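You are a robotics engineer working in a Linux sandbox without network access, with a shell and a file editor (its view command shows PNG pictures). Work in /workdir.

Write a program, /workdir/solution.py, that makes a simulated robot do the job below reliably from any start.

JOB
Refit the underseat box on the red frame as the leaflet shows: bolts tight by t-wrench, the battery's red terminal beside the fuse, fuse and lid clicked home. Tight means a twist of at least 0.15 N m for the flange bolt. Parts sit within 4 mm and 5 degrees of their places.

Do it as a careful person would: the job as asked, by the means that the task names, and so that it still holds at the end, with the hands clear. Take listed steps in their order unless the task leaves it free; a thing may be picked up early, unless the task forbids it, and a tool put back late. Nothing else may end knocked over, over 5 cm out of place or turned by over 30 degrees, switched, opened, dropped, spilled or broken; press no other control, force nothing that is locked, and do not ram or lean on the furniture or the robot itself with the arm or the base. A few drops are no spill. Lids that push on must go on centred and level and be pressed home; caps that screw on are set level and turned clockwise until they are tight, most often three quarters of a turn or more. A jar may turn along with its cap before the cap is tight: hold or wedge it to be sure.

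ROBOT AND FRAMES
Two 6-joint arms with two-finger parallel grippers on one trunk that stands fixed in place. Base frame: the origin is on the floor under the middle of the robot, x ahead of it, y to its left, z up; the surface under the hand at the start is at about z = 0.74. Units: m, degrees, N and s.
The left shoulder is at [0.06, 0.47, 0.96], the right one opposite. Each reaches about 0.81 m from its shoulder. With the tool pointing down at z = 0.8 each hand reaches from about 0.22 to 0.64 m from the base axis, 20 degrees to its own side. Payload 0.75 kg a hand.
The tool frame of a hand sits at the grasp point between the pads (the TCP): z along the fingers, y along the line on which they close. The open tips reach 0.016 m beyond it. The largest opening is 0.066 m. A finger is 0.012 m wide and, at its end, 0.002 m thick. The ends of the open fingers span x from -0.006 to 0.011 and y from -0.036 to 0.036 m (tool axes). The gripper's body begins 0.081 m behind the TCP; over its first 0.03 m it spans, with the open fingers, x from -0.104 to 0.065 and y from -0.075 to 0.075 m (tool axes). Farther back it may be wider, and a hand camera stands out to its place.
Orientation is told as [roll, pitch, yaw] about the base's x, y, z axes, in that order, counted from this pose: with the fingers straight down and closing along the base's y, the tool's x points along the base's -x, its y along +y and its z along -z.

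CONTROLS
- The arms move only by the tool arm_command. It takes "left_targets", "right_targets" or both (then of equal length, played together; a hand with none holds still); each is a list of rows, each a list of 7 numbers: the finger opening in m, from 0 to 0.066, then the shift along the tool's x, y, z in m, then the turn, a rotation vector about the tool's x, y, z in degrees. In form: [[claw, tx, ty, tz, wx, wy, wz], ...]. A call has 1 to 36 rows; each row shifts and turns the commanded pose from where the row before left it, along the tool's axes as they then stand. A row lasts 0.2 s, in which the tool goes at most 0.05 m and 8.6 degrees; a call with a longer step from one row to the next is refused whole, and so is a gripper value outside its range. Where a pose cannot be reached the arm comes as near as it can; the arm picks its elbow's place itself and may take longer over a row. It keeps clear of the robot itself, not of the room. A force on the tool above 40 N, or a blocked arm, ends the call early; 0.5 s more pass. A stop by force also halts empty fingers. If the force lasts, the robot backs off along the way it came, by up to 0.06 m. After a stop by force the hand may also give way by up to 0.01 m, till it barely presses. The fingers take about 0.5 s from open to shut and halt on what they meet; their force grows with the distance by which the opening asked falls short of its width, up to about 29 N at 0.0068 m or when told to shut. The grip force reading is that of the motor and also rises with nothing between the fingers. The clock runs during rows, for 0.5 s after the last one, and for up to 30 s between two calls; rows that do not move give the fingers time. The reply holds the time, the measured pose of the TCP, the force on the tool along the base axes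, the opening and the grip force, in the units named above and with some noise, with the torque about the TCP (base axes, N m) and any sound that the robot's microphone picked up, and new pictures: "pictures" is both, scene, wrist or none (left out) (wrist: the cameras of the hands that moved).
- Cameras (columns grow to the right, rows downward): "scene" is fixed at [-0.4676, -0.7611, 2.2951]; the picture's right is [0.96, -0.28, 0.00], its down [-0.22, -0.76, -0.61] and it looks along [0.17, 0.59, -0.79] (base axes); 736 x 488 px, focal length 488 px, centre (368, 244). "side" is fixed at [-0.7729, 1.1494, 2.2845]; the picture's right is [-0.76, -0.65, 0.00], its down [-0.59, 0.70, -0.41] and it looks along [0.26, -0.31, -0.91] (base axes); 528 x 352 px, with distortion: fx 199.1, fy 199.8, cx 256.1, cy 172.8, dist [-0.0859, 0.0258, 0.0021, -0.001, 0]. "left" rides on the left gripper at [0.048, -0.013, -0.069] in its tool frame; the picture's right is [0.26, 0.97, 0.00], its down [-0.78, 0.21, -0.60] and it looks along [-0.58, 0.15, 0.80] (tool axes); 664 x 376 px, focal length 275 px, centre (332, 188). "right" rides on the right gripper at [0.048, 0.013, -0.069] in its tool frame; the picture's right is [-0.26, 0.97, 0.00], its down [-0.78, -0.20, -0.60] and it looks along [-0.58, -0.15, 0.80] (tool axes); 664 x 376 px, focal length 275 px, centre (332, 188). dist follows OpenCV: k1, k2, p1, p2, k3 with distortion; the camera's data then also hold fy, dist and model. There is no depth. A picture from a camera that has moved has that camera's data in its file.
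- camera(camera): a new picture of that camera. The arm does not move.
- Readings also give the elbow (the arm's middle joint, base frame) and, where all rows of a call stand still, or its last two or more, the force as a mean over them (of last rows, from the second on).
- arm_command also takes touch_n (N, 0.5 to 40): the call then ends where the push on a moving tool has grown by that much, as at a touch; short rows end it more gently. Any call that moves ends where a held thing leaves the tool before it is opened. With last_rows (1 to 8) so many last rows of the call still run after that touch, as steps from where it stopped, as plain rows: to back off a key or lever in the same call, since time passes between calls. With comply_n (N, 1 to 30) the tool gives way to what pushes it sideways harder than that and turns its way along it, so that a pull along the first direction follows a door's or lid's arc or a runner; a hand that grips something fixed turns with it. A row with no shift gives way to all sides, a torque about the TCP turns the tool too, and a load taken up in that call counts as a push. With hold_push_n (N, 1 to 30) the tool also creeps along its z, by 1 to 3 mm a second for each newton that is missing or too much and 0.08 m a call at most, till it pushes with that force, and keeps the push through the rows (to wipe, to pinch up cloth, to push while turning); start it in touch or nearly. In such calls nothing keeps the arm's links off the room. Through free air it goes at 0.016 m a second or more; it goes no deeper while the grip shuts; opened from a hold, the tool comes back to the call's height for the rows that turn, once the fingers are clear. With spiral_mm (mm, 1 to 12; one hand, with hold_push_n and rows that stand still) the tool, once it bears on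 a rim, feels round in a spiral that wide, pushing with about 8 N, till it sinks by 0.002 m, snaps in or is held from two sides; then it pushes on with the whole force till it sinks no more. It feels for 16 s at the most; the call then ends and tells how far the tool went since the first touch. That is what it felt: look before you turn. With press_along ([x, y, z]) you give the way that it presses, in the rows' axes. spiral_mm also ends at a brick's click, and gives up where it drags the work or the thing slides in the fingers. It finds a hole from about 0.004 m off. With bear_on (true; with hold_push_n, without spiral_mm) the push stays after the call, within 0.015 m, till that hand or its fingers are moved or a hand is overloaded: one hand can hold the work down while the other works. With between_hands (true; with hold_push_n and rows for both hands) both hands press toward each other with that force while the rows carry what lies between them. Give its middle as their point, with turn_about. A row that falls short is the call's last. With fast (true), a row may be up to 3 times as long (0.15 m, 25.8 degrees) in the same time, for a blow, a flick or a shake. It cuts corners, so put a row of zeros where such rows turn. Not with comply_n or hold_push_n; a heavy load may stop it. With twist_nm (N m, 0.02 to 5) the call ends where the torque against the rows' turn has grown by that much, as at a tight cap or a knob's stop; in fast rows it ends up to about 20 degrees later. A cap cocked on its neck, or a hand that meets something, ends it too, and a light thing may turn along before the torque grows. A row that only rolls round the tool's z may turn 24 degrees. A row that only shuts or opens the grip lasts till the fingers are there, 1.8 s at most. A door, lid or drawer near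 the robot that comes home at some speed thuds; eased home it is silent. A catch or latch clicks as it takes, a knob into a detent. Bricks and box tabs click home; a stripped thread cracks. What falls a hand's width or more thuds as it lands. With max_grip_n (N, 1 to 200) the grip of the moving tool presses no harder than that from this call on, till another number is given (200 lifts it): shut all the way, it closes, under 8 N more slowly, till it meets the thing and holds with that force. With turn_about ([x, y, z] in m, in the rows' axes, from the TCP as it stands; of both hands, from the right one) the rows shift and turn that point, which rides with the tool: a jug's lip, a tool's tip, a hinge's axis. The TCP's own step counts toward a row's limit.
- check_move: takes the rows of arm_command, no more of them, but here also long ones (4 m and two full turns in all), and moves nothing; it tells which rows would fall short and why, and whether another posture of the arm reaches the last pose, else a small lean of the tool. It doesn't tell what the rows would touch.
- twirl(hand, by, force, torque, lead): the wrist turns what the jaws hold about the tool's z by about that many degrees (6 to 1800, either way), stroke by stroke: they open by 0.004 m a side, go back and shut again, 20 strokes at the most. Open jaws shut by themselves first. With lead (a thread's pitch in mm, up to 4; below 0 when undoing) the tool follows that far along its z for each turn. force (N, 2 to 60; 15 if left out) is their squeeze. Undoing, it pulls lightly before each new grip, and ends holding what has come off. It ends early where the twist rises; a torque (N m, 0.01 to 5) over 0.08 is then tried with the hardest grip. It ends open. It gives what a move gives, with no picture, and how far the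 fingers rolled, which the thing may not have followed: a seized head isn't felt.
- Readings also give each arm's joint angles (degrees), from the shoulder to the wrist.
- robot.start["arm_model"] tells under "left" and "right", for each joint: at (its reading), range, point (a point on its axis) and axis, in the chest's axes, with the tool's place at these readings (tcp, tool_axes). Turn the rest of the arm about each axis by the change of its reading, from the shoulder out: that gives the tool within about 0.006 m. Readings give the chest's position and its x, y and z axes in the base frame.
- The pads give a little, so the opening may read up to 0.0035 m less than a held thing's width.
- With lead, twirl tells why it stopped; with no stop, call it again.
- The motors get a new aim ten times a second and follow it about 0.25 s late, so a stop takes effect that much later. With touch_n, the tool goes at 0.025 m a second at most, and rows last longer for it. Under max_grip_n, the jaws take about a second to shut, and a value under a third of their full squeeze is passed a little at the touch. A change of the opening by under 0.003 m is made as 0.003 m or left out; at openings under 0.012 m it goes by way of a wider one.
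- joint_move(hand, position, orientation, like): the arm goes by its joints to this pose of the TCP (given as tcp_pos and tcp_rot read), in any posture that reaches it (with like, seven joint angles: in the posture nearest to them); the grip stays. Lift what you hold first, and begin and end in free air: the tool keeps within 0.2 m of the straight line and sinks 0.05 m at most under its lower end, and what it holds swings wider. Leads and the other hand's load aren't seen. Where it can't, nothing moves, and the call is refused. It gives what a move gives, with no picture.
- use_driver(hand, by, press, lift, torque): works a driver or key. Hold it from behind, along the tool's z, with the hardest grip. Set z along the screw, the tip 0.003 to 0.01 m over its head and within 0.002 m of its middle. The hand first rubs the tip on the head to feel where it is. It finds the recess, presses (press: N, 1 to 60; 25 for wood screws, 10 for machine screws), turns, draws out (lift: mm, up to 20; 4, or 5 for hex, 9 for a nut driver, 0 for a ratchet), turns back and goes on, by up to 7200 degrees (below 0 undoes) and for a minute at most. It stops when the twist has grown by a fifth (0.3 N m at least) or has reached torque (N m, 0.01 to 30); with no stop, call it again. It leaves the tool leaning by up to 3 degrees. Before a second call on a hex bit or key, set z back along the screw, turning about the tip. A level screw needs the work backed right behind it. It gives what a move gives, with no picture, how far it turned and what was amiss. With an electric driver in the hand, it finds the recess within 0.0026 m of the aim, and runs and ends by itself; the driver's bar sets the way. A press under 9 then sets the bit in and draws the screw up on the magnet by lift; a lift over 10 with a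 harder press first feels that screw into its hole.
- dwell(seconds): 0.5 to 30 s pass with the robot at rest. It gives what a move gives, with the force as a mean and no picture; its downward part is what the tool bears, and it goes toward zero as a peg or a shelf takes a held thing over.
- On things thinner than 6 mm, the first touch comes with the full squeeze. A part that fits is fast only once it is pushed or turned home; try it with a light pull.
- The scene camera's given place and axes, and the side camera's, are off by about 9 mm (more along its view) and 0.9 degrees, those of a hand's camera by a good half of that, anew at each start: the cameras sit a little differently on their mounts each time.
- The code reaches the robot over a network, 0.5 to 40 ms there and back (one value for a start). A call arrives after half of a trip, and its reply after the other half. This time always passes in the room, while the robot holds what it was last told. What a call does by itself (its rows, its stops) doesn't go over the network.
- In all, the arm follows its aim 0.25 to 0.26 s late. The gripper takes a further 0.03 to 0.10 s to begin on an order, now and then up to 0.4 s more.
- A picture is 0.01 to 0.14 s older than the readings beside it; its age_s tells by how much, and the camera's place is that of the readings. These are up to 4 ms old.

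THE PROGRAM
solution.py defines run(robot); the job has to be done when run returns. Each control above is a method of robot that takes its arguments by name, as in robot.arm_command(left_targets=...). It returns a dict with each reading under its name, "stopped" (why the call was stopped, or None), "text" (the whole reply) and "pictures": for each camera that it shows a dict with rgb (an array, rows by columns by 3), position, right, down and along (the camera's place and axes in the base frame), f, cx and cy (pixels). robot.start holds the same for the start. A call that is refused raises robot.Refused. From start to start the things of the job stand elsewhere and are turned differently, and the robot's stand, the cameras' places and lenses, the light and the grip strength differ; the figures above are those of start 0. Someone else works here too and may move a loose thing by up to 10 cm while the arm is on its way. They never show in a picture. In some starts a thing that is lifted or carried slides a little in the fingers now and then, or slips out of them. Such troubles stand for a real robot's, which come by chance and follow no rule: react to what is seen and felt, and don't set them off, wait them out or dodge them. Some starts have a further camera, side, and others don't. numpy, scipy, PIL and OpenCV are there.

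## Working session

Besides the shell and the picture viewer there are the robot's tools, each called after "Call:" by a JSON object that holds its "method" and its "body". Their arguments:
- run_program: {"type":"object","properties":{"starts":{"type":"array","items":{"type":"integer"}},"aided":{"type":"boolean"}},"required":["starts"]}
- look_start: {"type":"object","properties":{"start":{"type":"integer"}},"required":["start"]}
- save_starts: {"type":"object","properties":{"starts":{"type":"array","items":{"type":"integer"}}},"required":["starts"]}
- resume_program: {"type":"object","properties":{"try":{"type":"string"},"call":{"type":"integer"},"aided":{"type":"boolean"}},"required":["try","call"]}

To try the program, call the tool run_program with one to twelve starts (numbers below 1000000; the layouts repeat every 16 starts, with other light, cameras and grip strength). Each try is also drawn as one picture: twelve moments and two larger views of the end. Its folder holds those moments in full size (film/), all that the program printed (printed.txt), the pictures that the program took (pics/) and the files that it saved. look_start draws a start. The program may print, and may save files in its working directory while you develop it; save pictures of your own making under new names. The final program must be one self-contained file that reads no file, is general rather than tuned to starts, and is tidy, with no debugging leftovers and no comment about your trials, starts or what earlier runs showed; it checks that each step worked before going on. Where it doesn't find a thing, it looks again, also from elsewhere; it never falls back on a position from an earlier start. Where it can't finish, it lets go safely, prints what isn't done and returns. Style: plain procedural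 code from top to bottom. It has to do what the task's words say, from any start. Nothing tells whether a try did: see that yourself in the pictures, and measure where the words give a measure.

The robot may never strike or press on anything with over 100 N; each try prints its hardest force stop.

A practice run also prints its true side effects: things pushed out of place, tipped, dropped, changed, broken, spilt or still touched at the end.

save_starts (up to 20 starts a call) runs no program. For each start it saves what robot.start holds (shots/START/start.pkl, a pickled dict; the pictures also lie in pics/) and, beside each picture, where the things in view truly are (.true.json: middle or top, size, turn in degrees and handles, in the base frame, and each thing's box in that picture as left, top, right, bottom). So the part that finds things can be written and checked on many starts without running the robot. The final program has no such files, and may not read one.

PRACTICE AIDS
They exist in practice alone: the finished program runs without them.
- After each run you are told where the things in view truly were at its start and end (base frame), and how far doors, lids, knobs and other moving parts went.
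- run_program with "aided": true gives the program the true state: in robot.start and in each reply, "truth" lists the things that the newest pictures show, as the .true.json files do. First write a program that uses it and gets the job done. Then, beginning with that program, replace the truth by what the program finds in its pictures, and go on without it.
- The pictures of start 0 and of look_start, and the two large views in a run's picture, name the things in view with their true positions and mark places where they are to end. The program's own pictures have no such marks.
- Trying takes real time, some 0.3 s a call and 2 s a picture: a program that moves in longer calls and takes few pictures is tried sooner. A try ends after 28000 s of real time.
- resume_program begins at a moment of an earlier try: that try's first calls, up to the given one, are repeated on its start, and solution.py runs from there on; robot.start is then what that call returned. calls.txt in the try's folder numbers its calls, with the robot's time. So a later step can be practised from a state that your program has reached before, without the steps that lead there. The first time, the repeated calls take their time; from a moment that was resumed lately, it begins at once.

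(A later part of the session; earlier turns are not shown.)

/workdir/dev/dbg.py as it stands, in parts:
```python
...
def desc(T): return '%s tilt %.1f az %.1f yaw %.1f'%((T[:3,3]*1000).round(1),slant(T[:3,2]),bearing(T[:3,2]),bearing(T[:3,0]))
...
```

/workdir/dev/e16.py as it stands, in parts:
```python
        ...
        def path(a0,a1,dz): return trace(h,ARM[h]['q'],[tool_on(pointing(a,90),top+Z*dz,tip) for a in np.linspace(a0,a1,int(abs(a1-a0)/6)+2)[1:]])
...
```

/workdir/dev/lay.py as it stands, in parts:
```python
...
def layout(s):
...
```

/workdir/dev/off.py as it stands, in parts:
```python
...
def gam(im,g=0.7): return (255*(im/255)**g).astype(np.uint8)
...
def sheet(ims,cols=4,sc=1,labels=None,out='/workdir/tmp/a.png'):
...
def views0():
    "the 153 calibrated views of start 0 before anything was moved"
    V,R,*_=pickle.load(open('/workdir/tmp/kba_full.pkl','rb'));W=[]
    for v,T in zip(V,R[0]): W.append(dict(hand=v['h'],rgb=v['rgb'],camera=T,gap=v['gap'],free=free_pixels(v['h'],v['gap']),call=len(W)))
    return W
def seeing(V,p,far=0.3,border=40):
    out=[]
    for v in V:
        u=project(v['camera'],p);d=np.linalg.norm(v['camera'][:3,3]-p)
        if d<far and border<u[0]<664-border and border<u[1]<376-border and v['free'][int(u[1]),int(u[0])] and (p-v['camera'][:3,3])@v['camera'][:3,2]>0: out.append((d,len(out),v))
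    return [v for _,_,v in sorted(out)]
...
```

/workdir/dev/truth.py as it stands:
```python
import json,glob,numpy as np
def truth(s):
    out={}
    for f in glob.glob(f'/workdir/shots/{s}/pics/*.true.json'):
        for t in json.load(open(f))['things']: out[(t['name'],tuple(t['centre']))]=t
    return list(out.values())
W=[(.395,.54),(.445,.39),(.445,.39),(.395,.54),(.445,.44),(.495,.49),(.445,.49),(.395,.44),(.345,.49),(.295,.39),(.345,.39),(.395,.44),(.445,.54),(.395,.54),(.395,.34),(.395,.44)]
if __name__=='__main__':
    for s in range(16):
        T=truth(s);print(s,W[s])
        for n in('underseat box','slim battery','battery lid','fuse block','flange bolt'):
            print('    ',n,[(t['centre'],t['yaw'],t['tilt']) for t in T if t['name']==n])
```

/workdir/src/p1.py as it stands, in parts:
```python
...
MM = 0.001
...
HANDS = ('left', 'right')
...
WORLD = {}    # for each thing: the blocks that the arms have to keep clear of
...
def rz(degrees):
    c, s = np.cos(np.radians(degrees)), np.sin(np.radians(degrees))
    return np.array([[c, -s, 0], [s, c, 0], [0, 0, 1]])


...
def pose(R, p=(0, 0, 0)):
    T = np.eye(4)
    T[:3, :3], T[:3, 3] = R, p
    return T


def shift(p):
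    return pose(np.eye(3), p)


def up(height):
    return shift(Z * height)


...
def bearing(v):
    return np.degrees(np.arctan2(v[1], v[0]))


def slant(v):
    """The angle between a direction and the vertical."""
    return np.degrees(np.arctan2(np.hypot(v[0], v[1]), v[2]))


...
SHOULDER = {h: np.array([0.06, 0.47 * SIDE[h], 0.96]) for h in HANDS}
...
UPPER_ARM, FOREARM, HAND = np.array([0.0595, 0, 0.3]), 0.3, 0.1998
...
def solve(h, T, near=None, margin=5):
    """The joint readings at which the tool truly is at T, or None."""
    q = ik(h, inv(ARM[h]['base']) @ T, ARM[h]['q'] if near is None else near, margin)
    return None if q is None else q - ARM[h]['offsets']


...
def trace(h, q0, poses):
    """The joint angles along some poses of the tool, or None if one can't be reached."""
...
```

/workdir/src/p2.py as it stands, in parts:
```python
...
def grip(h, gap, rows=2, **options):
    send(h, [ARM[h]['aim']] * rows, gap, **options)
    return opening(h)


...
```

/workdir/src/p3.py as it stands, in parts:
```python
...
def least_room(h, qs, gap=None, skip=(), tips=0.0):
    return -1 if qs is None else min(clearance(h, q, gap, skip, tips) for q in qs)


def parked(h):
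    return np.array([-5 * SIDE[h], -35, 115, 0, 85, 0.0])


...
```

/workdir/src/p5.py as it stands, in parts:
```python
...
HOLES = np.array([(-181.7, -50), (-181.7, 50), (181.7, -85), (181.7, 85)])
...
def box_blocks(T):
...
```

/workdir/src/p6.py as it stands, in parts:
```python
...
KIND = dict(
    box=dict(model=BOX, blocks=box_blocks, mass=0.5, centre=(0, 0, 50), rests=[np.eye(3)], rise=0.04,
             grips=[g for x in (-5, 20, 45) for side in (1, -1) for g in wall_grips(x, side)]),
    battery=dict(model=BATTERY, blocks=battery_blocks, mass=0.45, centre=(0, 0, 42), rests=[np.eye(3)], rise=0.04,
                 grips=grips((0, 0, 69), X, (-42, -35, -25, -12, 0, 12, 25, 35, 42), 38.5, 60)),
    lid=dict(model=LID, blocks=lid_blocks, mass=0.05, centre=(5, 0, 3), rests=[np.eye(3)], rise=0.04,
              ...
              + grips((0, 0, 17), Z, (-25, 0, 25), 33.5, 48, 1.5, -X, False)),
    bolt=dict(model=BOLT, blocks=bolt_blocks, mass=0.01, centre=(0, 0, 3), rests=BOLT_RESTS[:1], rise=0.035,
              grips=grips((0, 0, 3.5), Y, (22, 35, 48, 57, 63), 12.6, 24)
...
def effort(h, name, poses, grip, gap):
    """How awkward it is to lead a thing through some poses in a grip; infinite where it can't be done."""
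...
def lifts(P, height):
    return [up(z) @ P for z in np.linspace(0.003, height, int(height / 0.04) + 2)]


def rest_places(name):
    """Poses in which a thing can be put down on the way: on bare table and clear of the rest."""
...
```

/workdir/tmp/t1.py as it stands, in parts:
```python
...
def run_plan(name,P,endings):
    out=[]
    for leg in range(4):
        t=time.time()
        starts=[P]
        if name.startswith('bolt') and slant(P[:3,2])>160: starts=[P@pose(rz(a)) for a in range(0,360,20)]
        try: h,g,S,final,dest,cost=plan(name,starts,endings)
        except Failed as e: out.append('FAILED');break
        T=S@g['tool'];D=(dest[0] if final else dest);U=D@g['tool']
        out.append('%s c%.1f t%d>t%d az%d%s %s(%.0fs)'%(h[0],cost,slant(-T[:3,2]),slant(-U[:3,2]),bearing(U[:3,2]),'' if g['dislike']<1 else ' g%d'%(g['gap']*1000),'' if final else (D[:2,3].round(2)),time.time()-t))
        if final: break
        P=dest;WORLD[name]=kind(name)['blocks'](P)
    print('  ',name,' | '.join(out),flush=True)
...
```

```bash
cd /workdir; cat > tmp/t2.py <<'EOF'
exec(open('/workdir/dev/lay.py').read())
def why(h,name,poses,grip,gap):
    tools=[P@grip['tool'] for P in poses]
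    if not(abs(tools[0][2, 1]) < 0.3 and tools[0][2, 2] < -0.4): return 'ang'
    q=solve(h,tools[0],parked(h))
    if q is None: return 'ik'
    r=trace(h,q,tools[1:])
    if r is None: return 'tr'
    m=[]
    for k in list(WORLD)+['table']:
        if k==name: continue
        m.append((round(1000*least_room(h,[q]+r,gap,[x for x in list(WORLD)+['table','other arm'] if x!=k],0.002),1),k))
    return '%s %s j3 %d j5 %d'%(*min(m),min(x[2] for x in [q]+r),q[4])
if __name__=='__main__':
  F,P=layout(0);B=up(0.014)@F
  for g in KIND['box']['grips'][14:42]:
    print(desc(g['tool']),'|',why('right','box',lifts(P['box'],0.04),g,g['gap']),'|',why('right','box',lifts(B,0.125),g,0.01))
  WORLD['box']=box_blocks(B)
  for g in KIND['bolt']['grips']: print(desc(g['tool']),why('left','bolt 1',lifts(P['bolt 1'],0.035),g,g['gap']))
EOF
export OMP_NUM_THREADS=1; python tmp/t2.py
```

```text
[-13.2 -97.1  94.5] tilt 149.7 az 2.1 yaw -8.2 | 61.6 room j3 115 j5 30 | ik
[ -8.6 -97.8  97.2] tilt 149.7 az 2.1 yaw 171.8 | 62.9 room j3 114 j5 30 | ik
[-11.5 -97.4  95.8] tilt 159.5 az 6.6 yaw -7.2 | 69.7 room j3 109 j5 34 | ik
[ -6.5 -98.   97.6] tilt 159.5 az 6.6 yaw 172.8 | 70.8 room j3 109 j5 34 | ik
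[ -9.6 -97.7  96.8] tilt 169.0 az 18.4 yaw -6.4 | 76.7 room j3 103 j5 42 | ik
[ -4.3 -98.3  97.7] tilt 169.0 az 18.4 yaw 173.6 | 77.6 room j3 102 j5 43 | ik
[ -7.6 -97.9  97.4] tilt 175.5 az 84.4 yaw -5.6 | 83.3 room j3 96 j5 53 | ik
[ -2.2 -98.4  97.4] tilt 175.5 az 84.4 yaw 174.4 | 84.3 room j3 95 j5 53 | ik
[ -5.5 -98.1  97.7] tilt 169.0 az 150.4 yaw -4.8 | 84.4 table j3 88 j5 64 | tr
[ -0.2 -98.6  96.8] tilt 169.0 az 150.4 yaw 175.2 | 84.4 table j3 87 j5 65 | tr
[ -3.4 -98.3  97.6] tilt 159.5 az 162.2 yaw -4.0 | 83.8 table j3 80 j5 76 | -4.2 frame j3 37 j5 56
[  1.7 -98.7  95.8] tilt 159.5 az 162.2 yaw 176.0 | 83.8 table j3 79 j5 76 | -4.3 frame j3 41 j5 54
[ -1.3 -98.5  97.2] tilt 149.7 az 166.7 yaw -3.0 | 83.3 table j3 71 j5 87 | -4.0 frame j3 57 j5 40
[  3.4 -98.8  94.5] tilt 149.7 az 166.7 yaw 177.0 | 83.3 table j3 70 j5 88 | -4.0 frame j3 59 j5 40
[ 28.4 101.2  94.5] tilt 149.7 az -166.7 yaw -177.0 | ik | ik
[ 23.7 101.   97.2] tilt 149.7 az -166.7 yaw 3.0 | ik | ik
[ 26.7 101.1  95.8] tilt 159.5 az -162.2 yaw -176.0 | ik | ik
[ 21.6 100.8  97.6] tilt 159.5 az -162.2 yaw 4.0 | ik | ik
[ 24.8 101.   96.8] tilt 169.0 az -150.4 yaw -175.2 | ik | ik
[ 19.5 100.6  97.7] tilt 169.0 az -150.4 yaw 4.8 | ik | ik
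[ 22.8 100.9  97.4] tilt 175.5 az -84.4 yaw -174.4 | ik | ik
[ 17.4 100.4  97.4] tilt 175.5 az -84.4 yaw 5.6 | ik | ik
[ 20.7 100.7  97.7] tilt 169.0 az -18.4 yaw -173.6 | 35.5 frame j3 25 j5 83 | ik
[ 15.4 100.1  96.8] tilt 169.0 az -18.4 yaw 6.4 | 33.1 frame j3 30 j5 81 | ik
[ 18.5 100.5  97.6] tilt 159.5 az -6.6 yaw -172.8 | 29.7 frame j3 47 j5 68 | ik
[13.5 99.8 95.8] tilt 159.5 az -6.6 yaw 7.2 | 27.4 frame j3 49 j5 68 | ik
[ 16.4 100.2  97.2] tilt 149.7 az -2.1 yaw -171.8 | 23.0 frame j3 59 j5 59 | ik
[11.8 99.6 94.5] tilt 149.7 az -2.1 yaw 8.2 | 9.5 frame j3 60 j5 58 | ik
[-2.   0.  15.6] tilt 158.0 az 0.0 yaw 180.0 ang
[-7.   0.  13.6] tilt 158.0 az 0.0 yaw 0.0 ang
[-4.7  0.  14.9] tilt 145.0 az 0.0 yaw 180.0 ang
[-9.1  0.  11.8] tilt 145.0 az 0.0 yaw 0.0 ang
[-7.1  0.  13.5] tilt 132.0 az 0.0 yaw 180.0 -22.3 table j3 62 j5 106
[-10.7   0.    9.5] tilt 132.0 az 0.0 yaw 0.0 -10.7 wrench j3 64 j5 106
[-8.6  0.  12.3] tilt 123.0 az 0.0 yaw 180.0 -7.4 wrench j3 71 j5 96
[-11.5   0.    7.8] tilt 123.0 az 0.0 yaw 0.0 -3.8 wrench j3 72 j5 96
[-9.5  0.  11.4] tilt 117.0 az 0.0 yaw 180.0 -8.8 wrench j3 76 j5 89
[-11.9   0.    6.5] tilt 117.0 az 0.0 yaw 0.0 -10.6 wrench j3 78 j5 89
[-11.3   0.    8.2] tilt 100.0 az 0.0 yaw 180.0 -25.1 wrench j3 91 j5 69
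[-12.3   0.    2.9] tilt 100.0 az 0.0 yaw 0.0 -22.5 wrench j3 93 j5 69
[-12.1   0.    5.6] tilt 87.0 az 0.0 yaw 0.0 -8.6 wrench j3 102 j5 54
[-11.8   0.    0.2] tilt 87.0 az 0.0 yaw 180.0 -5.2 wrench j3 103 j5 53
[-12.3   0.    2.8] tilt 74.0 az 0.0 yaw 0.0 1.1 wrench j3 111 j5 39
[-10.8   0.   -2.4] tilt 74.0 az 0.0 yaw 180.0 -2.7 wrench j3 112 j5 38
[-11.7   0.   -0.2] tilt 60.0 az 0.0 yaw 0.0 -1.5 wrench j3 120 j5 25
[-9.   0.  -4.8] tilt 60.0 az 0.0 yaw 180.0 -0.2 wrench j3 121 j5 24
[-10.2   0.   -3.4] tilt 43.0 az 0.0 yaw 0.0 5.9 table j3 129 j5 -24
[-6.2  0.  -7.1] tilt 43.0 az 0.0 yaw 180.0 6.0 table j3 130 j5 24
[-8.3  0.  -5.5] tilt 30.0 az 0.0 yaw 0.0 2.6 rack j3 133 j5 -37
[-3.7  0.  -8.2] tilt 30.0 az 0.0 yaw 180.0 5.1 bolt 2 j3 133 j5 37
[-9.7  0.  11. ] tilt 115.0 az 0.0 yaw 180.0 -9.9 wrench j3 78 j5 87
[-12.    0.    6.1] tilt 115.0 az 0.0 yaw 0.0 -13.5 wrench j3 79 j5 87
[-11.3   0.    8.2] tilt 100.0 az 0.0 yaw 180.0 -25.1 wrench j3 91 j5 69
[-12.3   0.    2.9] tilt 100.0 az 0.0 yaw 0.0 -22.5 wrench j3 93 j5 69
[-12.1   0.    5.6] tilt 87.0 az 0.0 yaw 0.0 -8.6 wrench j3 102 j5 54
[-11.8   0.    0.2] tilt 87.0 az 0.0 yaw 180.0 -5.2 wrench j3 103 j5 53
[-12.3   0.    2.8] tilt 74.0 az 0.0 yaw 0.0 1.1 wrench j3 111 j5 39
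[-10.8   0.   -2.4] tilt 74.0 az 0.0 yaw 180.0 -2.7 wrench j3 112 j5 38
[-11.7   0.   -0.2] tilt 60.0 az 0.0 yaw 0.0 -1.5 wrench j3 120 j5 25
[-9.   0.  -4.8] tilt 60.0 az 0.0 yaw 180.0 -0.2 wrench j3 121 j5 24
[-10.2   0.   -3.4] tilt 43.0 az 0.0 yaw 0.0 5.9 table j3 129 j5 -24
[-6.2  0.  -7.1] tilt 43.0 az 0.0 yaw 180.0 6.0 table j3 130 j5 24
[-8.3  0.  -5.5] tilt 30.0 az 0.0 yaw 0.0 2.6 rack j3 133 j5 -37
[-3.7  0.  -8.2] tilt 30.0 az 0.0 yaw 180.0 5.7 table j3 133 j5 37
[-10.4  -6.6  -0.5] tilt 90.0 az 20.0 yaw 110.0 -2.9 battery j3 88 j5 73
[-12.2  -1.6  -0.5] tilt 90.0 az 20.0 yaw -70.0 -3.6 wrench j3 89 j5 73
[-12.   -2.7  -0.5] tilt 90.0 az 0.0 yaw 90.0 -8.3 wrench j3 100 j5 57
[-12.    2.7  -0.5] tilt 90.0 az 0.0 yaw -90.0 -12.4 wrench j3 101 j5 57
[-12.2   1.6  -0.5] tilt 90.0 az -20.0 yaw 70.0 -30.5 wrench j3 111 j5 47
[-10.4   6.6  -0.5] tilt 90.0 az -20.0 yaw -110.0 -30.8 wrench j3 111 j5 47
```

```bash
cd /workdir; cat > tmp/t3.py <<'EOF'
__name__='x';exec(open('/workdir/tmp/t2.py').read())
from collections import Counter
for s in map(int,sys.argv[1:]):
    F,P=layout(s);print(s,W[s]);B=up(0.014)@F;WORLD['box']=box_blocks(B)
    for i,hole in enumerate(HOLES):
        H=F@shift(np.r_[hole,128.7]*MM);out=[]
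        for h in HANDS:
          for j,g in enumerate(KIND['bolt']['grips'][:10]):
            ok=[]
            for a in range(0,360,15):
                e=effort(h,'bolt',[H@pose(rz(a-d)) for d in(0,20,40)]+[up(0.03)@H@pose(rz(a-40))],g,0.019)
                if e<9: ok.append((round(e,1),int(bearing((H@pose(rz(a))@g['tool'])[:3,2]))))
            if ok: out.append('%s%d%s:%d,%.1f@%d'%(h[0],round(slant(-g['tool'][:3,2])),'ch'[int(g['tool'][2,0]>0)],len(ok),*min(ok)))
        print('  ',H[:2,3].round(2),*out)
EOF
export OMP_NUM_THREADS=1; python tmp/t3.py 0 1 5 9 12 14
```

```text
0 (0.395, 0.54)
   [0.44 0.23] l22c:19,0.4@-150 l22h:21,0.4@-165 l35c:16,0.7@-149 l35h:20,0.7@-165 l48c:12,1.0@-120 l48h:12,0.9@-120 l57c:7,1.1@-105 l57h:6,1.1@-120 l63c:5,1.2@-105 l63h:1,1.9@-60
   [0.54 0.23] l22c:14,0.4@-90 l22h:10,0.4@-90 l35c:8,0.7@-75 l35h:8,0.7@-75 l48c:11,1.0@-75 l48h:10,0.9@-75 l57c:3,1.1@-75 l57h:3,1.1@-75 l63c:3,1.2@-75
   [ 0.41 -0.13] r22c:19,0.4@-165 r22h:18,0.4@-165 r35c:7,0.7@105 r35h:7,0.7@105 r48c:5,1.0@120 r48h:5,0.9@120 r57c:4,1.1@105 r57h:4,1.1@105 r63c:4,1.2@105 r63h:4,1.1@105
   [ 0.58 -0.13] r22c:6,0.4@29 r22h:2,0.4@90 r35c:3,0.7@15 r35h:3,0.7@15 r48c:4,1.1@105 r48h:4,1.0@105 r57c:2,1.2@105 r57h:2,1.1@105 r63c:2,1.2@90 r63h:2,1.2@90
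1 (0.445, 0.39)
   [0.49 0.08] l22c:10,0.4@-75 l22h:6,0.4@-75 l35c:4,0.7@-75 l35h:4,0.7@-75 l48c:2,1.0@-75 l48h:2,0.9@-75 l57c:2,1.1@-75 l57h:2,1.1@-75 l63c:2,1.2@-75 l63h:2,1.1@-75 r35c:1,1.4@74
   [0.6  0.08] l35c:3,0.7@-14 l35h:2,1.2@15 l48c:2,1.4@15 l48h:2,1.5@15 l57c:2,4.6@-45 l57h:2,4.5@-45
   [ 0.46 -0.28] r22c:18,0.4@-105 r22h:21,0.4@-165 r35c:15,0.7@-105 r35h:19,0.7@-165 r48c:12,1.0@-75 r48h:12,0.9@-30 r57c:7,1.1@-14 r57h:7,1.1@-14 r63c:7,1.2@0 r63h:7,1.1@-14
   [ 0.63 -0.28] r22c:8,0.4@0 r22h:4,0.4@0 r35c:4,0.7@-14 r35h:4,0.7@-14 r48c:4,1.0@-14 r48h:4,0.9@90 r57c:2,1.1@90 r57h:2,1.1@90 r63c:2,1.2@74 r63h:2,1.1@74
5 (0.495, 0.49)
   [0.54 0.18] l22c:12,0.4@-75 l22h:9,0.4@-75 l35c:6,0.7@-75 l35h:6,0.7@-75 l48c:7,1.0@-75 l48h:9,0.9@-75 l57c:5,1.1@-75 l57h:4,1.1@-75 l63c:4,1.2@-75 l63h:4,1.1@-75
   [0.64 0.18] l22c:2,0.7@0 l35c:3,0.7@-30 l35h:1,1.3@29 l48c:2,1.0@29 l48h:2,1.0@-45 l57c:2,1.4@-45 l57h:3,1.3@-45 l63c:1,1.2@-45 l63h:1,1.2@-45
   [ 0.51 -0.18] r22c:16,0.4@-45 r22h:11,0.4@-30 r35c:8,0.7@-30 r35h:8,0.7@-30 r48c:10,1.0@-14 r48h:10,0.9@-14 r57c:6,1.1@-14 r57h:6,1.1@-14 r63c:3,1.2@105 r63h:3,1.1@105
   [ 0.68 -0.18] r35c:3,0.7@45 r48c:2,1.6@74 r48h:2,1.4@74 r57c:1,3.7@74 r57h:1,3.8@74 r63c:1,3.5@74 r63h:1,3.4@74
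9 (0.295, 0.39)
   [0.34 0.08] l22c:12,0.4@-165 l22h:9,0.4@-165 l35c:6,0.7@-149 l35h:6,0.7@-149 l48c:5,1.0@-135 l48h:5,0.9@-135 l57c:3,1.1@-105 l57h:4,1.1@-120 l63c:3,1.2@-105 l63h:3,1.1@-90 r35c:1,2.1@135 r35h:1,1.8@135 r48c:1,1.1@135 r48h:1,1.1@135 r57c:1,1.2@135 r63c:1,1.2@135
   [0.44 0.08] l22c:12,0.4@-105 l22h:7,0.4@-105 l35c:4,0.7@-90 l35h:3,0.7@-90 l48c:4,1.0@-90 l48h:4,0.9@-90 l57c:1,1.1@-75 l57h:1,1.1@-75 l63c:1,1.2@-75 l63h:1,1.1@-75 r48c:1,1.3@105 r48h:1,1.7@105 r57c:1,7.5@90
   [ 0.31 -0.28] r22c:16,0.4@-165 r22h:20,0.4@-165 r35c:16,0.7@-165 r35h:20,0.7@-165 r48c:10,1.0@-165 r48h:12,0.9@-120 r57c:4,1.1@105 r57h:6,1.1@-105 r63c:4,1.2@105 r63h:5,1.1@-105
   [ 0.48 -0.28] r22c:20,0.4@-105 r22h:21,0.4@-165 r35c:15,0.7@-105 r35h:18,0.7@-165 r48c:11,1.0@-60 r48h:10,0.9@-30 r57c:7,1.1@-45 r57h:6,1.1@-30 r63c:6,1.2@-30 r63h:5,1.1@-30
12 (0.445, 0.54)
   [0.49 0.23] l22c:20,0.4@-150 l22h:20,0.4@-135 l35c:12,0.7@-105 l35h:12,0.7@-105 l48c:10,1.0@-105 l48h:10,0.9@-90 l57c:7,1.1@-90 l57h:6,1.1@-90 l63c:5,1.2@-90 l63h:4,1.1@-75
   [0.6  0.23] l22c:9,0.4@-60 l22h:5,0.4@-60 l35c:5,0.7@-60 l35h:5,0.7@-60 l48c:6,1.0@-60 l48h:6,0.9@-60 l57c:2,1.1@-60 l57h:2,1.1@-60 l63c:2,1.2@-60
   [ 0.46 -0.13] r22c:17,0.4@-45 r22h:14,0.4@-45 r35c:7,0.7@0 r35h:7,0.7@0 r48c:5,1.0@105 r48h:5,0.9@105 r57c:3,1.1@105 r57h:3,1.1@105 r63c:3,1.2@105 r63h:3,1.1@105
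   [ 0.63 -0.13] r35c:2,0.7@29 r35h:1,0.7@74 r48c:1,1.2@15 r48h:1,1.6@15 r57c:1,1.4@90 r57h:2,1.3@90 r63c:1,1.2@90 r63h:1,1.2@90
14 (0.395, 0.34)
   [0.44 0.03] l22c:7,0.4@-75 l22h:4,0.4@-75 l35c:3,0.7@-90 l35h:3,0.7@-90 l48c:3,1.0@-90 l48h:3,0.9@-90 l57c:2,1.1@-90 l57h:2,1.1@-90 l63c:2,1.2@-90 l63h:2,1.1@-90 r22c:1,0.9@105 r22h:1,0.6@105 r35c:2,0.7@105 r35h:2,0.7@105 r48c:2,1.0@120 r48h:2,1.0@120 r57c:1,1.1@120 r63c:1,1.5@120
   [0.54 0.03] l22c:2,0.9@-14 l35c:2,0.7@-45 l48c:2,1.1@-60 l48h:1,1.0@-60 l57c:3,1.5@-60 l57h:3,1.5@-60 l63c:1,1.2@-60 l63h:1,1.2@-60 r35c:2,1.7@74
   [ 0.41 -0.33] r22c:16,0.4@-105 r22h:20,0.4@-165 r35c:16,0.7@-105 r35h:20,0.7@-165 r48c:15,1.0@-105 r48h:19,0.9@-120 r57c:8,1.1@-14 r57h:7,1.1@-14 r63c:7,1.2@0 r63h:7,1.1@-14
   [ 0.58 -0.33] r22c:14,0.4@-45 r22h:11,0.4@-45 r35c:8,0.7@-45 r35h:8,0.7@-45 r48c:9,1.0@-45 r48h:9,0.9@-30 r57c:5,1.1@-30 r57h:4,1.1@-30 r63c:4,1.2@-30 r63h:4,1.1@-30
```

```bash
cd /workdir; cat > tmp/t4.py <<'EOF'
__name__='x';exec(open('/workdir/tmp/t2.py').read())
F,P=layout(3);B=up(0.014)@F;WORLD['box']=box_blocks(B)
pl=rest_places('bolt 1')
for S in pl[::4][:18]+pl[:4]:
    print(desc(S),[why('right','bolt 1',lifts(S,0.035),g,g['gap']) for g in KIND['bolt']['grips'][8:10]],why('left','bolt 1',lifts(S,0.035),KIND['bolt']['grips'][14],0.024))
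EOF
export OMP_NUM_THREADS=1; python tmp/t4.py
```

```text
[290.1 -10.  747.3] tilt 106.0 az 0.0 yaw 115.5 ['ang', 'ang'] ang
[289.8 -10.8 747.3] tilt 106.0 az 20.0 yaw 135.5 ['ang', 'ang'] ang
[289.4 -10.9 747.3] tilt 106.0 az 40.0 yaw 155.5 ['ang', 'ang'] ang
[288.9 -10.3 747.3] tilt 106.0 az 60.0 yaw 175.5 ['ang', 'ang'] ang
[289.9 -10.  747.3] tilt 106.0 az 80.0 yaw -164.5 ['ang', 'ang'] ang
[290.1 -10.  747.3] tilt 106.0 az 100.0 yaw -144.5 ['ang', 'ang'] ang
[291.1 -10.3 747.3] tilt 106.0 az 120.0 yaw -124.5 ['ang', 'ang'] ang
[290.6 -10.9 747.3] tilt 106.0 az 140.0 yaw -104.5 ['ang', 'ang'] ang
[290.1 -10.8 747.3] tilt 106.0 az 160.0 yaw -84.5 ['ang', 'ang'] ang
[289.9 -10.  747.3] tilt 106.0 az 180.0 yaw -64.5 ['ang', 'ang'] ang
[290.2  -9.2 747.3] tilt 106.0 az -160.0 yaw -44.5 ['ang', 'ang'] ang
[290.6  -9.1 747.3] tilt 106.0 az -140.0 yaw -24.5 ['ang', 'ang'] ang
[291.1  -9.7 747.3] tilt 106.0 az -120.0 yaw -4.5 ['ang', 'ang'] ang
[290.1 -10.  747.3] tilt 106.0 az -100.0 yaw 15.5 ['ang', 'ang'] ang
[289.9 -10.  747.3] tilt 106.0 az -80.0 yaw 35.5 ['ang', 'ang'] ang
[288.9  -9.7 747.3] tilt 106.0 az -60.0 yaw 55.5 ['ang', 'ang'] ang
[289.4  -9.1 747.3] tilt 106.0 az -40.0 yaw 75.5 ['ang', 'ang'] ang
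[289.9  -9.2 747.3] tilt 106.0 az -20.0 yaw 95.5 ['ang', 'ang'] ang
[290.1 -10.  747.3] tilt 106.0 az 0.0 yaw 115.5 ['ang', 'ang'] ang
[290.1  80.  747.3] tilt 106.0 az 0.0 yaw 115.5 ['ang', 'ang'] ang
[ 290.1 -100.   747.3] tilt 106.0 az 0.0 yaw 115.5 ['ang', 'ang'] ang
[290.1 170.  747.3] tilt 106.0 az 0.0 yaw 115.5 ['ang', 'ang'] ang
```

```bash
cd /workdir; sed -i 's/rests=BOLT_RESTS\[:1\]/rests=[ry(106)]/' src/p6.py
sed -i 's/lifts(B,0.125)/lifts(up(0.012)@B,0.125)/; s/^        starts=\[P\]$/        starts=[P]+([P@pose(rz(a)) for a in(-15,15)] if name.startswith("bolt") else [])/' tmp/t1.py
export OMP_NUM_THREADS=1; (timeout 550 python tmp/t1.py 0 1 2 3 4 5 6 7 > tmp/o1.txt 2>&1 &) ; timeout 550 python tmp/t1.py 8 9 10 11 12 13 14 15 > tmp/o2.txt 2>&1; sleep 15; cat tmp/o1.txt tmp/o2.txt | grep -v "^   fuse [lr]"
```

```text
0 (0.395, 0.54)
   box FAILED
   bolt 1 l c7.4 t29>t25 az-100 [0.29 0.08](2s) | l c1.9 t48>t57 az-60 (0s)
   bolt 2 FAILED
   bolt 3 FAILED
   bolt 1 FAILED
   battery l c0.0 t0>t0 az0 (0s)
   lid l c0.0 t0>t0 az0 (0s)
1 (0.445, 0.39)
   box FAILED
   bolt 1 l c2.9 t45>t63 az-60 (0s)
   bolt 2 l c15.1 t43>t31 az160 [0.34 0.08](2s) | l c10.2 t0>t0 az-152 [0.34 0.08](2s) | l c5.3 t48>t57 az-45 (2s)
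   bolt 3 l c6.6 t44>t44 az-100 [ 0.34 -0.01](2s) | r c1.9 t48>t57 az105 (0s)
   bolt 4 l c6.5 t13>t13 az-80 [0.34 0.08](2s) | r c2.0 t49>t57 az90 (0s)
   battery FAILED
   lid l c4.8 t42>t42 az0 (0s)
2 (0.445, 0.39)
   box FAILED
   bolt 1 l c1.1 t43>t22 az-75 (0s)
   bolt 2 l c9.8 t12>t12 az-80 [0.34 0.08](2s) | l c5.3 t48>t57 az-45 (2s)
   bolt 3 l c8.1 t14>t0 az108 [0.34 0.08](2s) | r c2.0 t49>t57 az105 (0s)
   bolt 4 l c10.2 t16>t25 az152 g28 [0.34 0.08](2s) | r c2.0 t49>t57 az90 (0s)
   battery FAILED
   lid l c3.8 t42>t42 az0 (0s)
3 (0.395, 0.54)
   box FAILED
   bolt 1 l c2.3 t43>t63 az-90 (0s)
   bolt 1 l c2.3 t43>t63 az-60 (0s)
   bolt 1 FAILED
   bolt 1 FAILED
   battery l c0.3 t11>t12 az0 (0s)
   lid l c0.0 t0>t0 az0 (0s)
4 (0.445, 0.44)
   box FAILED
   bolt 1 l c6.9 t12>t13 az59 [0.34 0.23](2s) | l c1.9 t49>t57 az-75 (0s)
   bolt 2 l c3.1 t39>t63 az-60 (0s)
   bolt 3 l c6.6 t0>t0 az108 [0.34 0.11](2s) | r c2.2 t49>t57 az90 (0s)
   bolt 1 l c7.2 t12>t13 az-80 [0.34 0.11](2s) | r c2.2 t49>t57 az90 (0s)
   battery l c1.4 t24>t25 az0 (0s)
   lid l c1.5 t25>t25 az0 (0s)
5 (0.495, 0.49)
   box FAILED
   bolt 1 FAILED
   bolt 2 l c6.7 t25>t25 az-100 [ 0.39 -0.01](2s) | l c2.0 t43>t63 az-45 (0s)
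   bolt 3 l c6.5 t13>t13 az-100 [ 0.39 -0.01](2s) | r c1.9 t48>t57 az-14 (0s)
   bolt 4 l c9.9 t31>t31 az-100 [ 0.39 -0.01](2s) | r c4.4 t43>t62 az74 (2s)
   battery l c5.1 t35>t35 az90 [0.4  0.23](1s) | l c1.6 t25>t25 az0 (0s)
   lid l c1.6 t25>t25 az0 (0s)
6 (0.445, 0.49)
   box FAILED
   bolt 1 l c6.4 t19>t13 az119 [0.34 0.17](3s) | l c1.9 t48>t57 az-90 (0s)
   bolt 2 l c7.4 t29>t44 az-80 [0.34 0.17](2s) | l c2.5 t49>t57 az-60 (0s)
   bolt 3 l c9.5 t31>t31 az-100 g18 [ 0.34 -0.01](3s) | r c1.9 t48>t57 az105 (0s)
   bolt 4 l c11.6 t19>t12 az80 [0.34 0.17](2s) | l c6.6 t44>t44 az-100 [ 0.34 -0.01](2s) | r c1.9 t48>t57 az90 (0s)
   battery l c1.5 t12>t12 az0 (0s)
   lid FAILED
7 (0.395, 0.44)
   box FAILED
   bolt 1 l c2.0 t43>t63 az-90 (0s)
   bolt 2 l c2.8 t51>t57 az-60 (0s)
   bolt 3 FAILED
   bolt 4 FAILED
   battery l c0.7 t12>t12 az0 (0s)
   lid FAILED
8 (0.345, 0.49)
   box FAILED
   bolt 1 l c3.4 t43>t63 az-90 (0s)
   bolt 1 l c3.3 t43>t63 az-75 (0s)
   bolt 1 FAILED
   bolt 1 FAILED
   battery l c0.0 t0>t0 az0 (0s)
   lid l c0.0 t0>t0 az0 (0s)
9 (0.295, 0.39)
   box FAILED
   bolt 1 FAILED
   bolt 2 l c1.1 t43>t22 az15 (0s)
   bolt 3 FAILED
   bolt 4 FAILED
   battery l c5.8 t12>t12 az170 [0.4  0.17](1s) | l c2.8 t0>t0 az0 (0s)
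   lid FAILED
10 (0.345, 0.39)
   box FAILED
   bolt 1 l c7.0 t8>t12 az-100 [0.24 0.17](3s) | l c1.9 t48>t57 az-90 (0s)
   bolt 2 l c9.6 t24>t25 az180 g18 [0.24 0.17](2s) | l c2.0 t43>t63 az-75 (0s)
   bolt 3 FAILED
   bolt 4 FAILED
   battery l c2.2 t12>t12 az0 (0s)
   lid FAILED
11 (0.395, 0.44)
   box FAILED
   bolt 1 l c2.4 t13>t63 az-90 (0s)
   bolt 2 l c1.6 t52>t48 az-60 (0s)
   bolt 3 FAILED
   bolt 4 FAILED
   battery l c4.7 t35>t35 az-110 [0.3  0.17](1s) | l c1.2 t12>t12 az0 (0s)
   lid l c0.8 t25>t25 az0 (0s)
12 (0.445, 0.54)
   box FAILED
   bolt 1 FAILED
   bolt 2 l c6.3 t0>t0 az-152 [0.34 0.17](2s) | l c1.9 t48>t57 az-60 (0s)
   bolt 3 FAILED
   bolt 4 FAILED
   battery l c0.1 t12>t12 az0 (0s)
   lid l c0.1 t12>t12 az0 (0s)
13 (0.395, 0.54)
   box FAILED
   bolt 1 l c7.1 t16>t12 az-100 [0.29 0.17](3s) | l c1.9 t48>t57 az-60 (0s)
   bolt 2 l c19.0 t29>t44 az-59 [0.29 0.17](3s) | l c10.0 t15>t15 az-80 g28 [0.29 0.17](2s) | l c1.9 t48>t57 az-75 (0s)
   bolt 3 FAILED
   bolt 4 FAILED
   battery l c0.0 t0>t0 az0 (0s)
   fuse FAILED
   lid l c0.0 t0>t0 az0 (0s)
14 (0.395, 0.34)
   box FAILED
   bolt 1 l c2.4 t43>t57 az-75 (0s)
   bolt 2 l c2.0 t2>t63 az-60 (0s)
   bolt 3 l c12.9 t25>t25 az180 [ 0.29 -0.01](3s) | r c7.7 t25>t25 az99 [ 0.29 -0.01](3s) | r c2.1 t43>t63 az-14 (0s)
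   bolt 4 l c18.4 t19>t13 az-19 [0.29 0.17](2s) | l c12.9 t25>t25 az180 [ 0.29 -0.01](3s) | r c7.7 t25>t25 az99 [ 0.29 -0.01](3s) | r c2.1 t43>t63 az105 (0s)
   battery FAILED
   lid FAILED
15 (0.395, 0.44)
   box FAILED
   bolt 1 l c2.9 t45>t63 az-75 (0s)
   bolt 2 l c1.0 t42>t22 az-60 (0s)
   bolt 3 FAILED
   bolt 4 FAILED
   battery l c3.8 t12>t12 az-90 [0.3 0.2](1s) | l c0.7 t12>t12 az0 (0s)
   lid l c0.8 t25>t25 az0 (0s)
```

```bash
cd /workdir; cat > tmp/t4.py <<'EOF'
__name__='x';exec(open('/workdir/tmp/t2.py').read())
F,P=layout(0);B=up(0.014)@F
print([why('right','box',lifts(up(0.012)@B,0.125),g,0.0095) for g in KIND['box']['grips'] if g['tool'][1,3]<0 and g['tool'][0,2]<-0.2])
F,P=layout(3);B=up(0.014)@F;WORLD['box']=box_blocks(B)
pl=rest_places('bolt 1')
for S in pl[::4][:18]:
    print(desc(S),[why('right','bolt 1',lifts(S,0.035),g,g['gap']) for g in KIND['bolt']['grips'][8:10]],why('left','bolt 1',lifts(S,0.035),KIND['bolt']['grips'][14],0.024))
def reach(h,T): return np.linalg.norm(T[:3,3]-T[:3,2]*HAND-SHOULDER[h]).round(3)
for s in(1,14,5,9):
    F,P=layout(s);B=up(0.014)@F;WORLD['box']=box_blocks(B);G=B@shift([-0.1119,0,0.0044]);print(s)
    for g in KIND['battery']['grips'][-4:]+KIND['battery']['grips'][:4]:
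        print('  ',desc(G@g['tool']),[(reach(h,G@g['tool']),reach(h,up(0.115)@G@g['tool']),why(h,'battery',lifts(G,0.04),g,0.0445)) for h in HANDS],why('left','battery',lifts(P['battery'],0.04),g,0.06))
for s in(6,7,9,10,14):
    F,P=layout(s);B=up(0.014)@F;WORLD['box']=box_blocks(B);G=B@shift([-0.107,0,0.0995]);print(s)
    for k in list(WORLD):
        if k[:4] in('bolt','fuse','batt'): del WORLD[k]
    print([why('left','lid',lifts(P['lid'],0.04),g,0.026) for g in KIND['lid']['grips']])
    for h in HANDS: print('   ',[why(h,'lid',lifts(G,0.04),g,0.015) for g in KIND['lid']['grips'][::2]])
EOF
export OMP_NUM_THREADS=1; python tmp/t4.py 2>&1 | sed 's/np.float64//g'
```

```text
['-2.9 room j3 33 j5 57', '-2.6 room j3 38 j5 56', '0.1 frame j3 55 j5 42', '0.1 frame j3 57 j5 41', '0.6 frame j3 48 j5 53', '0.6 frame j3 51 j5 52', '0.1 frame j3 64 j5 39', '0.1 frame j3 66 j5 38', '0.6 frame j3 59 j5 49', '0.6 frame j3 61 j5 49', '0.1 frame j3 72 j5 37', '0.1 frame j3 73 j5 36']
[290.1 -10.  747.8] tilt 106.0 az 0.0 yaw 180.0 ['ik', 'ik'] -17.3 room j3 66 j5 61
[289.8 -10.7 747.8] tilt 106.0 az 20.0 yaw -160.0 ['ik', 'ik'] -17.5 room j3 67 j5 61
[289.4 -10.8 747.8] tilt 106.0 az 40.0 yaw -140.0 ['ik', 'ik'] -17.5 room j3 68 j5 61
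[289.  -10.4 747.8] tilt 106.0 az 60.0 yaw -120.0 ['ik', 'ik'] -17.1 room j3 69 j5 60
[289.9 -10.  747.8] tilt 106.0 az 80.0 yaw -100.0 ['ik', 'ik'] -16.8 room j3 69 j5 60
[290.1 -10.  747.8] tilt 106.0 az 100.0 yaw -80.0 ['ik', 'ik'] -16.8 room j3 70 j5 60
[291.  -10.4 747.8] tilt 106.0 az 120.0 yaw -60.0 ['ik', 'ik'] ik
[290.6 -10.8 747.8] tilt 106.0 az 140.0 yaw -40.0 ['-42.4 room j3 50 j5 88', '-41.6 room j3 51 j5 88'] -17.5 room j3 69 j5 60
[290.2 -10.7 747.8] tilt 106.0 az 160.0 yaw -20.0 ['-45.9 room j3 72 j5 69', '-44.8 room j3 72 j5 69'] -18.0 room j3 69 j5 60
[289.9 -10.  747.8] tilt 106.0 az 180.0 yaw -0.0 ['-48.7 room j3 89 j5 52', '-47.5 room j3 89 j5 52'] -18.3 room j3 68 j5 60
[290.2  -9.3 747.8] tilt 106.0 az -160.0 yaw 20.0 ['-42.4 room j3 102 j5 36', '-41.3 room j3 102 j5 36'] -18.7 room j3 68 j5 61
[290.6  -9.2 747.8] tilt 106.0 az -140.0 yaw 40.0 ['-30.5 room j3 111 j5 22', '-29.9 room j3 111 j5 -22'] -19.1 room j3 67 j5 61
[291.   -9.6 747.8] tilt 106.0 az -120.0 yaw 60.0 ['-18.9 room j3 115 j5 15', '-19.0 room j3 115 j5 -14'] -19.4 room j3 66 j5 62
[290.1 -10.  747.8] tilt 106.0 az -100.0 yaw 80.0 ['-1.4 room j3 114 j5 19', '-2.2 room j3 113 j5 -18'] -19.1 room j3 65 j5 62
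[289.9 -10.  747.8] tilt 106.0 az -80.0 yaw 100.0 ['-7.1 frame j3 106 j5 31', '-7.5 frame j3 106 j5 31'] -18.6 room j3 65 j5 62
[289.   -9.6 747.8] tilt 106.0 az -60.0 yaw 120.0 ['-19.8 frame j3 94 j5 46', '-17.6 frame j3 94 j5 46'] -18.4 room j3 65 j5 62
[289.4  -9.2 747.8] tilt 106.0 az -40.0 yaw 140.0 ['-32.0 frame j3 78 j5 63', '-28.8 frame j3 78 j5 63'] -17.9 room j3 66 j5 62
[289.8  -9.3 747.8] tilt 106.0 az -20.0 yaw 160.0 ['-46.1 frame j3 58 j5 81', '-42.4 frame j3 59 j5 81'] -17.5 room j3 66 j5 62
1
   [549.7   9.9 838.8] tilt 145.0 az -180.0 yaw 0.0 [((0.761), (0.776), 'ik'), ((0.773), (0.788), 'ik')] 8.7 box j3 66 j5 31
   [554.1   9.9 835.7] tilt 145.0 az -180.0 yaw -180.0 [((0.764), (0.778), 'ik'), ((0.776), (0.79), 'ik')] 8.3 frame j3 68 j5 30
   [551.    9.9 838.1] tilt 138.0 az -180.0 yaw 0.0 [((0.776), (0.789), 'ik'), ((0.788), (0.8), 'ik')] 7.4 frame j3 74 j5 20
   [555.    9.9 834.5] tilt 138.0 az -180.0 yaw -180.0 [((0.779), (0.791), 'ik'), ((0.791), (0.803), 'ik')] 7.3 box j3 76 j5 20
   [535.    9.9 834.5] tilt 138.0 az 0.0 yaw 0.0 [((0.573), (0.589), '-1.0 box j3 47 j5 53'), ((0.589), (0.605), '-1.0 box j3 35 j5 58')] ik
   [539.    9.9 838.1] tilt 138.0 az 0.0 yaw -180.0 [((0.576), (0.592), '-1.9 box j3 45 j5 54'), ((0.592), (0.608), '-1.9 box j3 32 j5 59')] ik
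   [535.9   9.9 835.7] tilt 145.0 az 0.0 yaw 0.0 [((0.586), (0.605), '-1.0 box j3 37 j5 60'), ((0.602), (0.62), 'ik')] ik
   [540.3   9.9 838.8] tilt 145.0 az 0.0 yaw -180.0 [((0.589), (0.608), '0.7 box j3 34 j5 61'), ((0.605), (0.624), 'ik')] ik
14
   [499.7 -40.1 838.8] tilt 145.0 az -180.0 yaw 0.0 [((0.754), (0.77), 'ik'), ((0.703), (0.719), 'ik')] ik
   [504.1 -40.1 835.7] tilt 145.0 az -180.0 yaw -180.0 [((0.758), (0.772), 'ik'), ((0.706), (0.722), 'ik')] ik
   [501.  -40.1 838.1] tilt 138.0 az -180.0 yaw 0.0 [((0.769), (0.781), 'ik'), ((0.718), (0.732), 'ik')] ik
   [505.  -40.1 834.5] tilt 138.0 az -180.0 yaw -180.0 [((0.772), (0.784), 'ik'), ((0.721), (0.734), 'ik')] ik
   [485.  -40.1 834.5] tilt 138.0 az 0.0 yaw 0.0 [((0.588), (0.603), '-5.2 room j3 36 j5 61'), ((0.52), (0.537), '-2.7 room j3 71 j5 46')] ik
   [489.  -40.1 838.1] tilt 138.0 az 0.0 yaw -180.0 [((0.59), (0.606), '-4.2 room j3 34 j5 62'), ((0.522), (0.54), '-2.3 room j3 70 j5 47')] ik
   [485.9 -40.1 835.7] tilt 145.0 az 0.0 yaw 0.0 [((0.599), (0.617), 'ik'), ((0.532), (0.553), '-1.2 room j3 66 j5 49')] ik
   [490.3 -40.1 838.8] tilt 145.0 az 0.0 yaw -180.0 [((0.601), (0.62), 'ik'), ((0.535), (0.556), '-0.7 room j3 65 j5 50')] ik
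5
   [599.7 109.9 838.8] tilt 145.0 az -180.0 yaw 0.0 [((0.748), (0.763), 'ik'), ((0.875), (0.888), 'ik')] ik
   [604.1 109.9 835.7] tilt 145.0 az -180.0 yaw -180.0 [((0.752), (0.766), 'ik'), ((0.878), (0.891), 'ik')] ik
   [601.  109.9 838.1] tilt 138.0 az -180.0 yaw 0.0 [((0.765), (0.778), 'ik'), ((0.89), (0.901), 'ik')] ik
   [605.  109.9 834.5] tilt 138.0 az -180.0 yaw -180.0 [((0.769), (0.781), 'ik'), ((0.893), (0.903), 'ik')] ik
   [585.  109.9 834.5] tilt 138.0 az 0.0 yaw 0.0 [((0.532), (0.549), '-1.0 box j3 67 j5 39'), ((0.7), (0.713), 'ik')] 26.1 frame j3 58 j5 28
   [589.  109.9 838.1] tilt 138.0 az 0.0 yaw -180.0 [((0.535), (0.553), '-1.9 box j3 65 j5 40'), ((0.702), (0.716), 'ik')] 23.5 frame j3 56 j5 29
   [585.9 109.9 835.7] tilt 145.0 az 0.0 yaw 0.0 [((0.548), (0.568), '-1.0 box j3 59 j5 45'), ((0.712), (0.728), 'ik')] 22.6 frame j3 47 j5 40
   [590.3 109.9 838.8] tilt 145.0 az 0.0 yaw -180.0 [((0.552), (0.572), '0.7 box j3 57 j5 46'), ((0.715), (0.731), 'ik')] 19.8 frame j3 44 j5 42
9
   [399.7   9.9 838.8] tilt 145.0 az -180.0 yaw 0.0 [((0.648), (0.665), 'ik'), ((0.662), (0.679), 'ik')] ik
   [404.1   9.9 835.7] tilt 145.0 az -180.0 yaw -180.0 [((0.651), (0.668), 'ik'), ((0.665), (0.682), 'ik')] ik
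   [401.    9.9 838.1] tilt 138.0 az -180.0 yaw 0.0 [((0.662), (0.676), 'ik'), ((0.676), (0.69), 'ik')] ik
   [405.    9.9 834.5] tilt 138.0 az -180.0 yaw -180.0 [((0.664), (0.678), 'ik'), ((0.678), (0.692), 'ik')] ik
   [385.    9.9 834.5] tilt 138.0 az 0.0 yaw 0.0 [((0.499), (0.517), '-17.8 room j3 79 j5 52'), ((0.517), (0.535), '-17.0 room j3 72 j5 54')] -0.9 frame j3 94 j5 25
   [389.    9.9 838.1] tilt 138.0 az 0.0 yaw -180.0 [((0.501), (0.519), '-16.8 room j3 78 j5 52'), ((0.519), (0.537), '-16.0 room j3 72 j5 55')] 2.2 box j3 93 j5 25
   [385.9   9.9 835.7] tilt 145.0 az 0.0 yaw 0.0 [((0.508), (0.529), '-12.6 room j3 75 j5 52'), ((0.526), (0.547), '-13.0 room j3 69 j5 55')] 4.3 box j3 89 j5 29
   [390.3   9.9 838.8] tilt 145.0 az 0.0 yaw -180.0 [((0.51), (0.532), '-11.4 room j3 74 j5 53'), ((0.528), (0.549), '-12.7 room j3 68 j5 56')] 4.0 frame j3 87 j5 29
6
['ik', 'ik', 'ik', 'ik', 'ik', 'ik', 'ik', 'ik', '8.2 room j3 50 j5 70', 'ik', '11.1 table j3 70 j5 47', 'ik', '10.3 table j3 86 j5 25', '10.4 table j3 87 j5 24', '10.0 table j3 95 j5 10', '10.0 table j3 96 j5 9', '9.8 table j3 100 j5 -7', '9.9 table j3 101 j5 7']
    ['12.3 room j3 71 j5 44', '13.0 room j3 64 j5 49', '14.1 room j3 52 j5 60', '18.4 box j3 21 j5 81', 'ik', 'ik', 'ik', 'ik', 'ik']
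    ['ik', 'ik', 'ik', 'ik', 'ik', 'ik', 'ik', 'ik', 'ik']
7
['ik', 'ik', 'ik', 'ik', 'ik', 'ik', 'ik', 'ik', 'ik', '-23.6 room j3 37 j5 76', '-23.8 room j3 41 j5 73', '-24.0 room j3 42 j5 73', '-24.2 room j3 44 j5 72', '-24.4 room j3 44 j5 72', 'ik', 'ik', 'ik', 'ik']
    ['-0.0 room j3 67 j5 50', '0.8 room j3 61 j5 54', '2.3 room j3 50 j5 63', '17.4 room j3 22 j5 82', 'ik', 'ik', 'ik', 'ik', 'ik']
    ['-6.3 room j3 36 j5 63', '-0.1 room j3 20 j5 70', 'ik', 'ik', 'ik', 'ik', 'ik', 'ik', 'ik']
9
['2.8 rack j3 127 j5 28', '9.8 table j3 126 j5 -27', '10.0 table j3 124 j5 20', '10.0 table j3 123 j5 -20', '10.4 table j3 118 j5 18', '10.3 table j3 117 j5 18', '11.1 table j3 109 j5 30', '11.1 table j3 108 j5 31', '12.0 table j3 99 j5 45', '12.0 table j3 97 j5 46', '11.1 table j3 88 j5 62', '11.1 room j3 86 j5 62', '10.3 table j3 74 j5 79', '-11.7 room j3 73 j5 80', '-11.3 room j3 62 j5 93', '-23.9 room j3 61 j5 94', '-31.7 room j3 53 j5 103', '-35.7 room j3 51 j5 104']
    ['-19.1 room j3 68 j5 58', '-13.4 room j3 64 j5 60', '-10.0 room j3 56 j5 65', '-9.4 room j3 41 j5 77', 'tr', 'ik', 'ik', 'ik', 'ik']
    ['-21.1 room j3 79 j5 54', '-15.8 room j3 75 j5 55', '-6.5 room j3 68 j5 60', '-0.7 room j3 56 j5 70', '0.6 room j3 42 j5 83', 'tr', 'ik', 'ik', 'ik']
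10
['ik', 'ik', 'ik', 'ik', 'ik', 'ik', '-61.6 room j3 53 j5 80', 'ik', '-35.7 room j3 71 j5 59', 'ik', '-11.7 room j3 86 j5 39', 'ik', '10.3 table j3 100 j5 18', '6.0 wrench j3 101 j5 17', '-19.9 wrench j3 108 j5 4', '-24.1 wrench j3 109 j5 4', '-25.9 wrench j3 112 j5 -11', '-25.2 wrench j3 113 j5 12']
    ['-13.2 room j3 60 j5 58', '-12.4 room j3 54 j5 61', '-7.9 room j3 42 j5 69', 'ik', 'ik', 'ik', 'ik', 'ik', 'ik']
    ['-4.6 room j3 71 j5 53', '-2.4 room j3 66 j5 56', '-2.2 room j3 57 j5 62', '2.5 room j3 40 j5 76', 'ik', 'ik', 'ik', 'ik', 'ik']
14
['ik', 'ik', 'ik', 'ik', 'ik', 'ik', '-10.9 room j3 44 j5 78', '9.7 room j3 46 j5 77', '7.0 room j3 55 j5 67', '12.0 table j3 56 j5 67', '11.1 table j3 63 j5 60', '11.1 table j3 64 j5 59', '10.3 table j3 69 j5 55', '10.4 table j3 69 j5 55', '10.0 table j3 72 j5 56', '10.0 table j3 72 j5 55', '9.8 table j3 73 j5 57', '9.9 table j3 73 j5 57']
    ['ik', 'ik', 'ik', 'ik', 'ik', 'ik', 'ik', 'ik', 'ik']
    ['8.7 room j3 77 j5 46', '10.3 room j3 71 j5 49', '10.4 room j3 62 j5 58', '13.3 room j3 44 j5 73', 'ik', 'ik', 'ik', 'ik', 'ik']
```

```bash
cd /workdir; python - <<'EOF'
import sys;sys.path.insert(0,'dev')
from truth import *
for t in truth(0): print({k:v for k,v in t.items() if k!='box'})
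EOF
cat > tmp/t5.py <<'EOF'
exec(open('/workdir/dev/off.py').read())
V=views0();S=seeing(V,np.array([0.794,0.387,0.873]),0.7,60)
print(len(S));sheet([gam(v['rgb']) for v in S[:12:2]],2,0.9)
EOF
export OMP_NUM_THREADS=1; python tmp/t5.py
```

```text
{'name': 'underseat box', 'centre': [0.55, -0.319, 0.795], 'size': [0.393, 0.23, 0.11], 'yaw': -29.0, 'tilt': 0, 'foot_top_z': [0.74, 0.85]}
{'name': 'slim battery', 'centre': [0.544, 0.352, 0.787], 'size': [0.039, 0.113, 0.094], 'yaw': -114.0, 'tilt': 0, 'foot_top_z': [0.74, 0.834]}
{'name': 'flange bolt', 'centre': [0.442, 0.474, 0.747], 'size': [0.014, 0.014, 0.019], 'yaw': -140.0, 'tilt': 106, 'foot_top_z': [0.735, 0.759]}
{'name': 'flange bolt', 'centre': [0.388, 0.484, 0.755], 'size': [0.014, 0.014, 0.019], 'yaw': -108.0, 'tilt': 100, 'foot_top_z': [0.747, 0.764]}
{'name': 'flange bolt', 'centre': [0.429, 0.415, 0.747], 'size': [0.014, 0.014, 0.019], 'yaw': 37.0, 'tilt': 106, 'foot_top_z': [0.735, 0.759]}
{'name': 'fuse block', 'centre': [0.307, 0.223, 0.748], 'size': [0.016, 0.022, 0.034], 'yaw': -166.0, 'tilt': 87, 'foot_top_z': [0.739, 0.757]}
{'name': 'battery lid', 'centre': [0.597, 0.506, 0.749], 'size': [0.106, 0.174, 0.019], 'yaw': 169.0, 'tilt': 0, 'foot_top_z': [0.74, 0.759]}
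{'name': 'short t-wrench', 'centre': [0.395, 0.54, 0.83], 'size': [0.18, 0.017, 0.165], 'yaw': 0.0, 'tilt': 0, 'foot_top_z': [0.748, 0.913]}
{'name': 'leaflet', 'centre': [0.794, 0.387, 0.873], 'size': [0.42, 0.193, 0.265], 'yaw': -88.0, 'tilt': 0, 'foot_top_z': [0.74, 1.005]}
5
```

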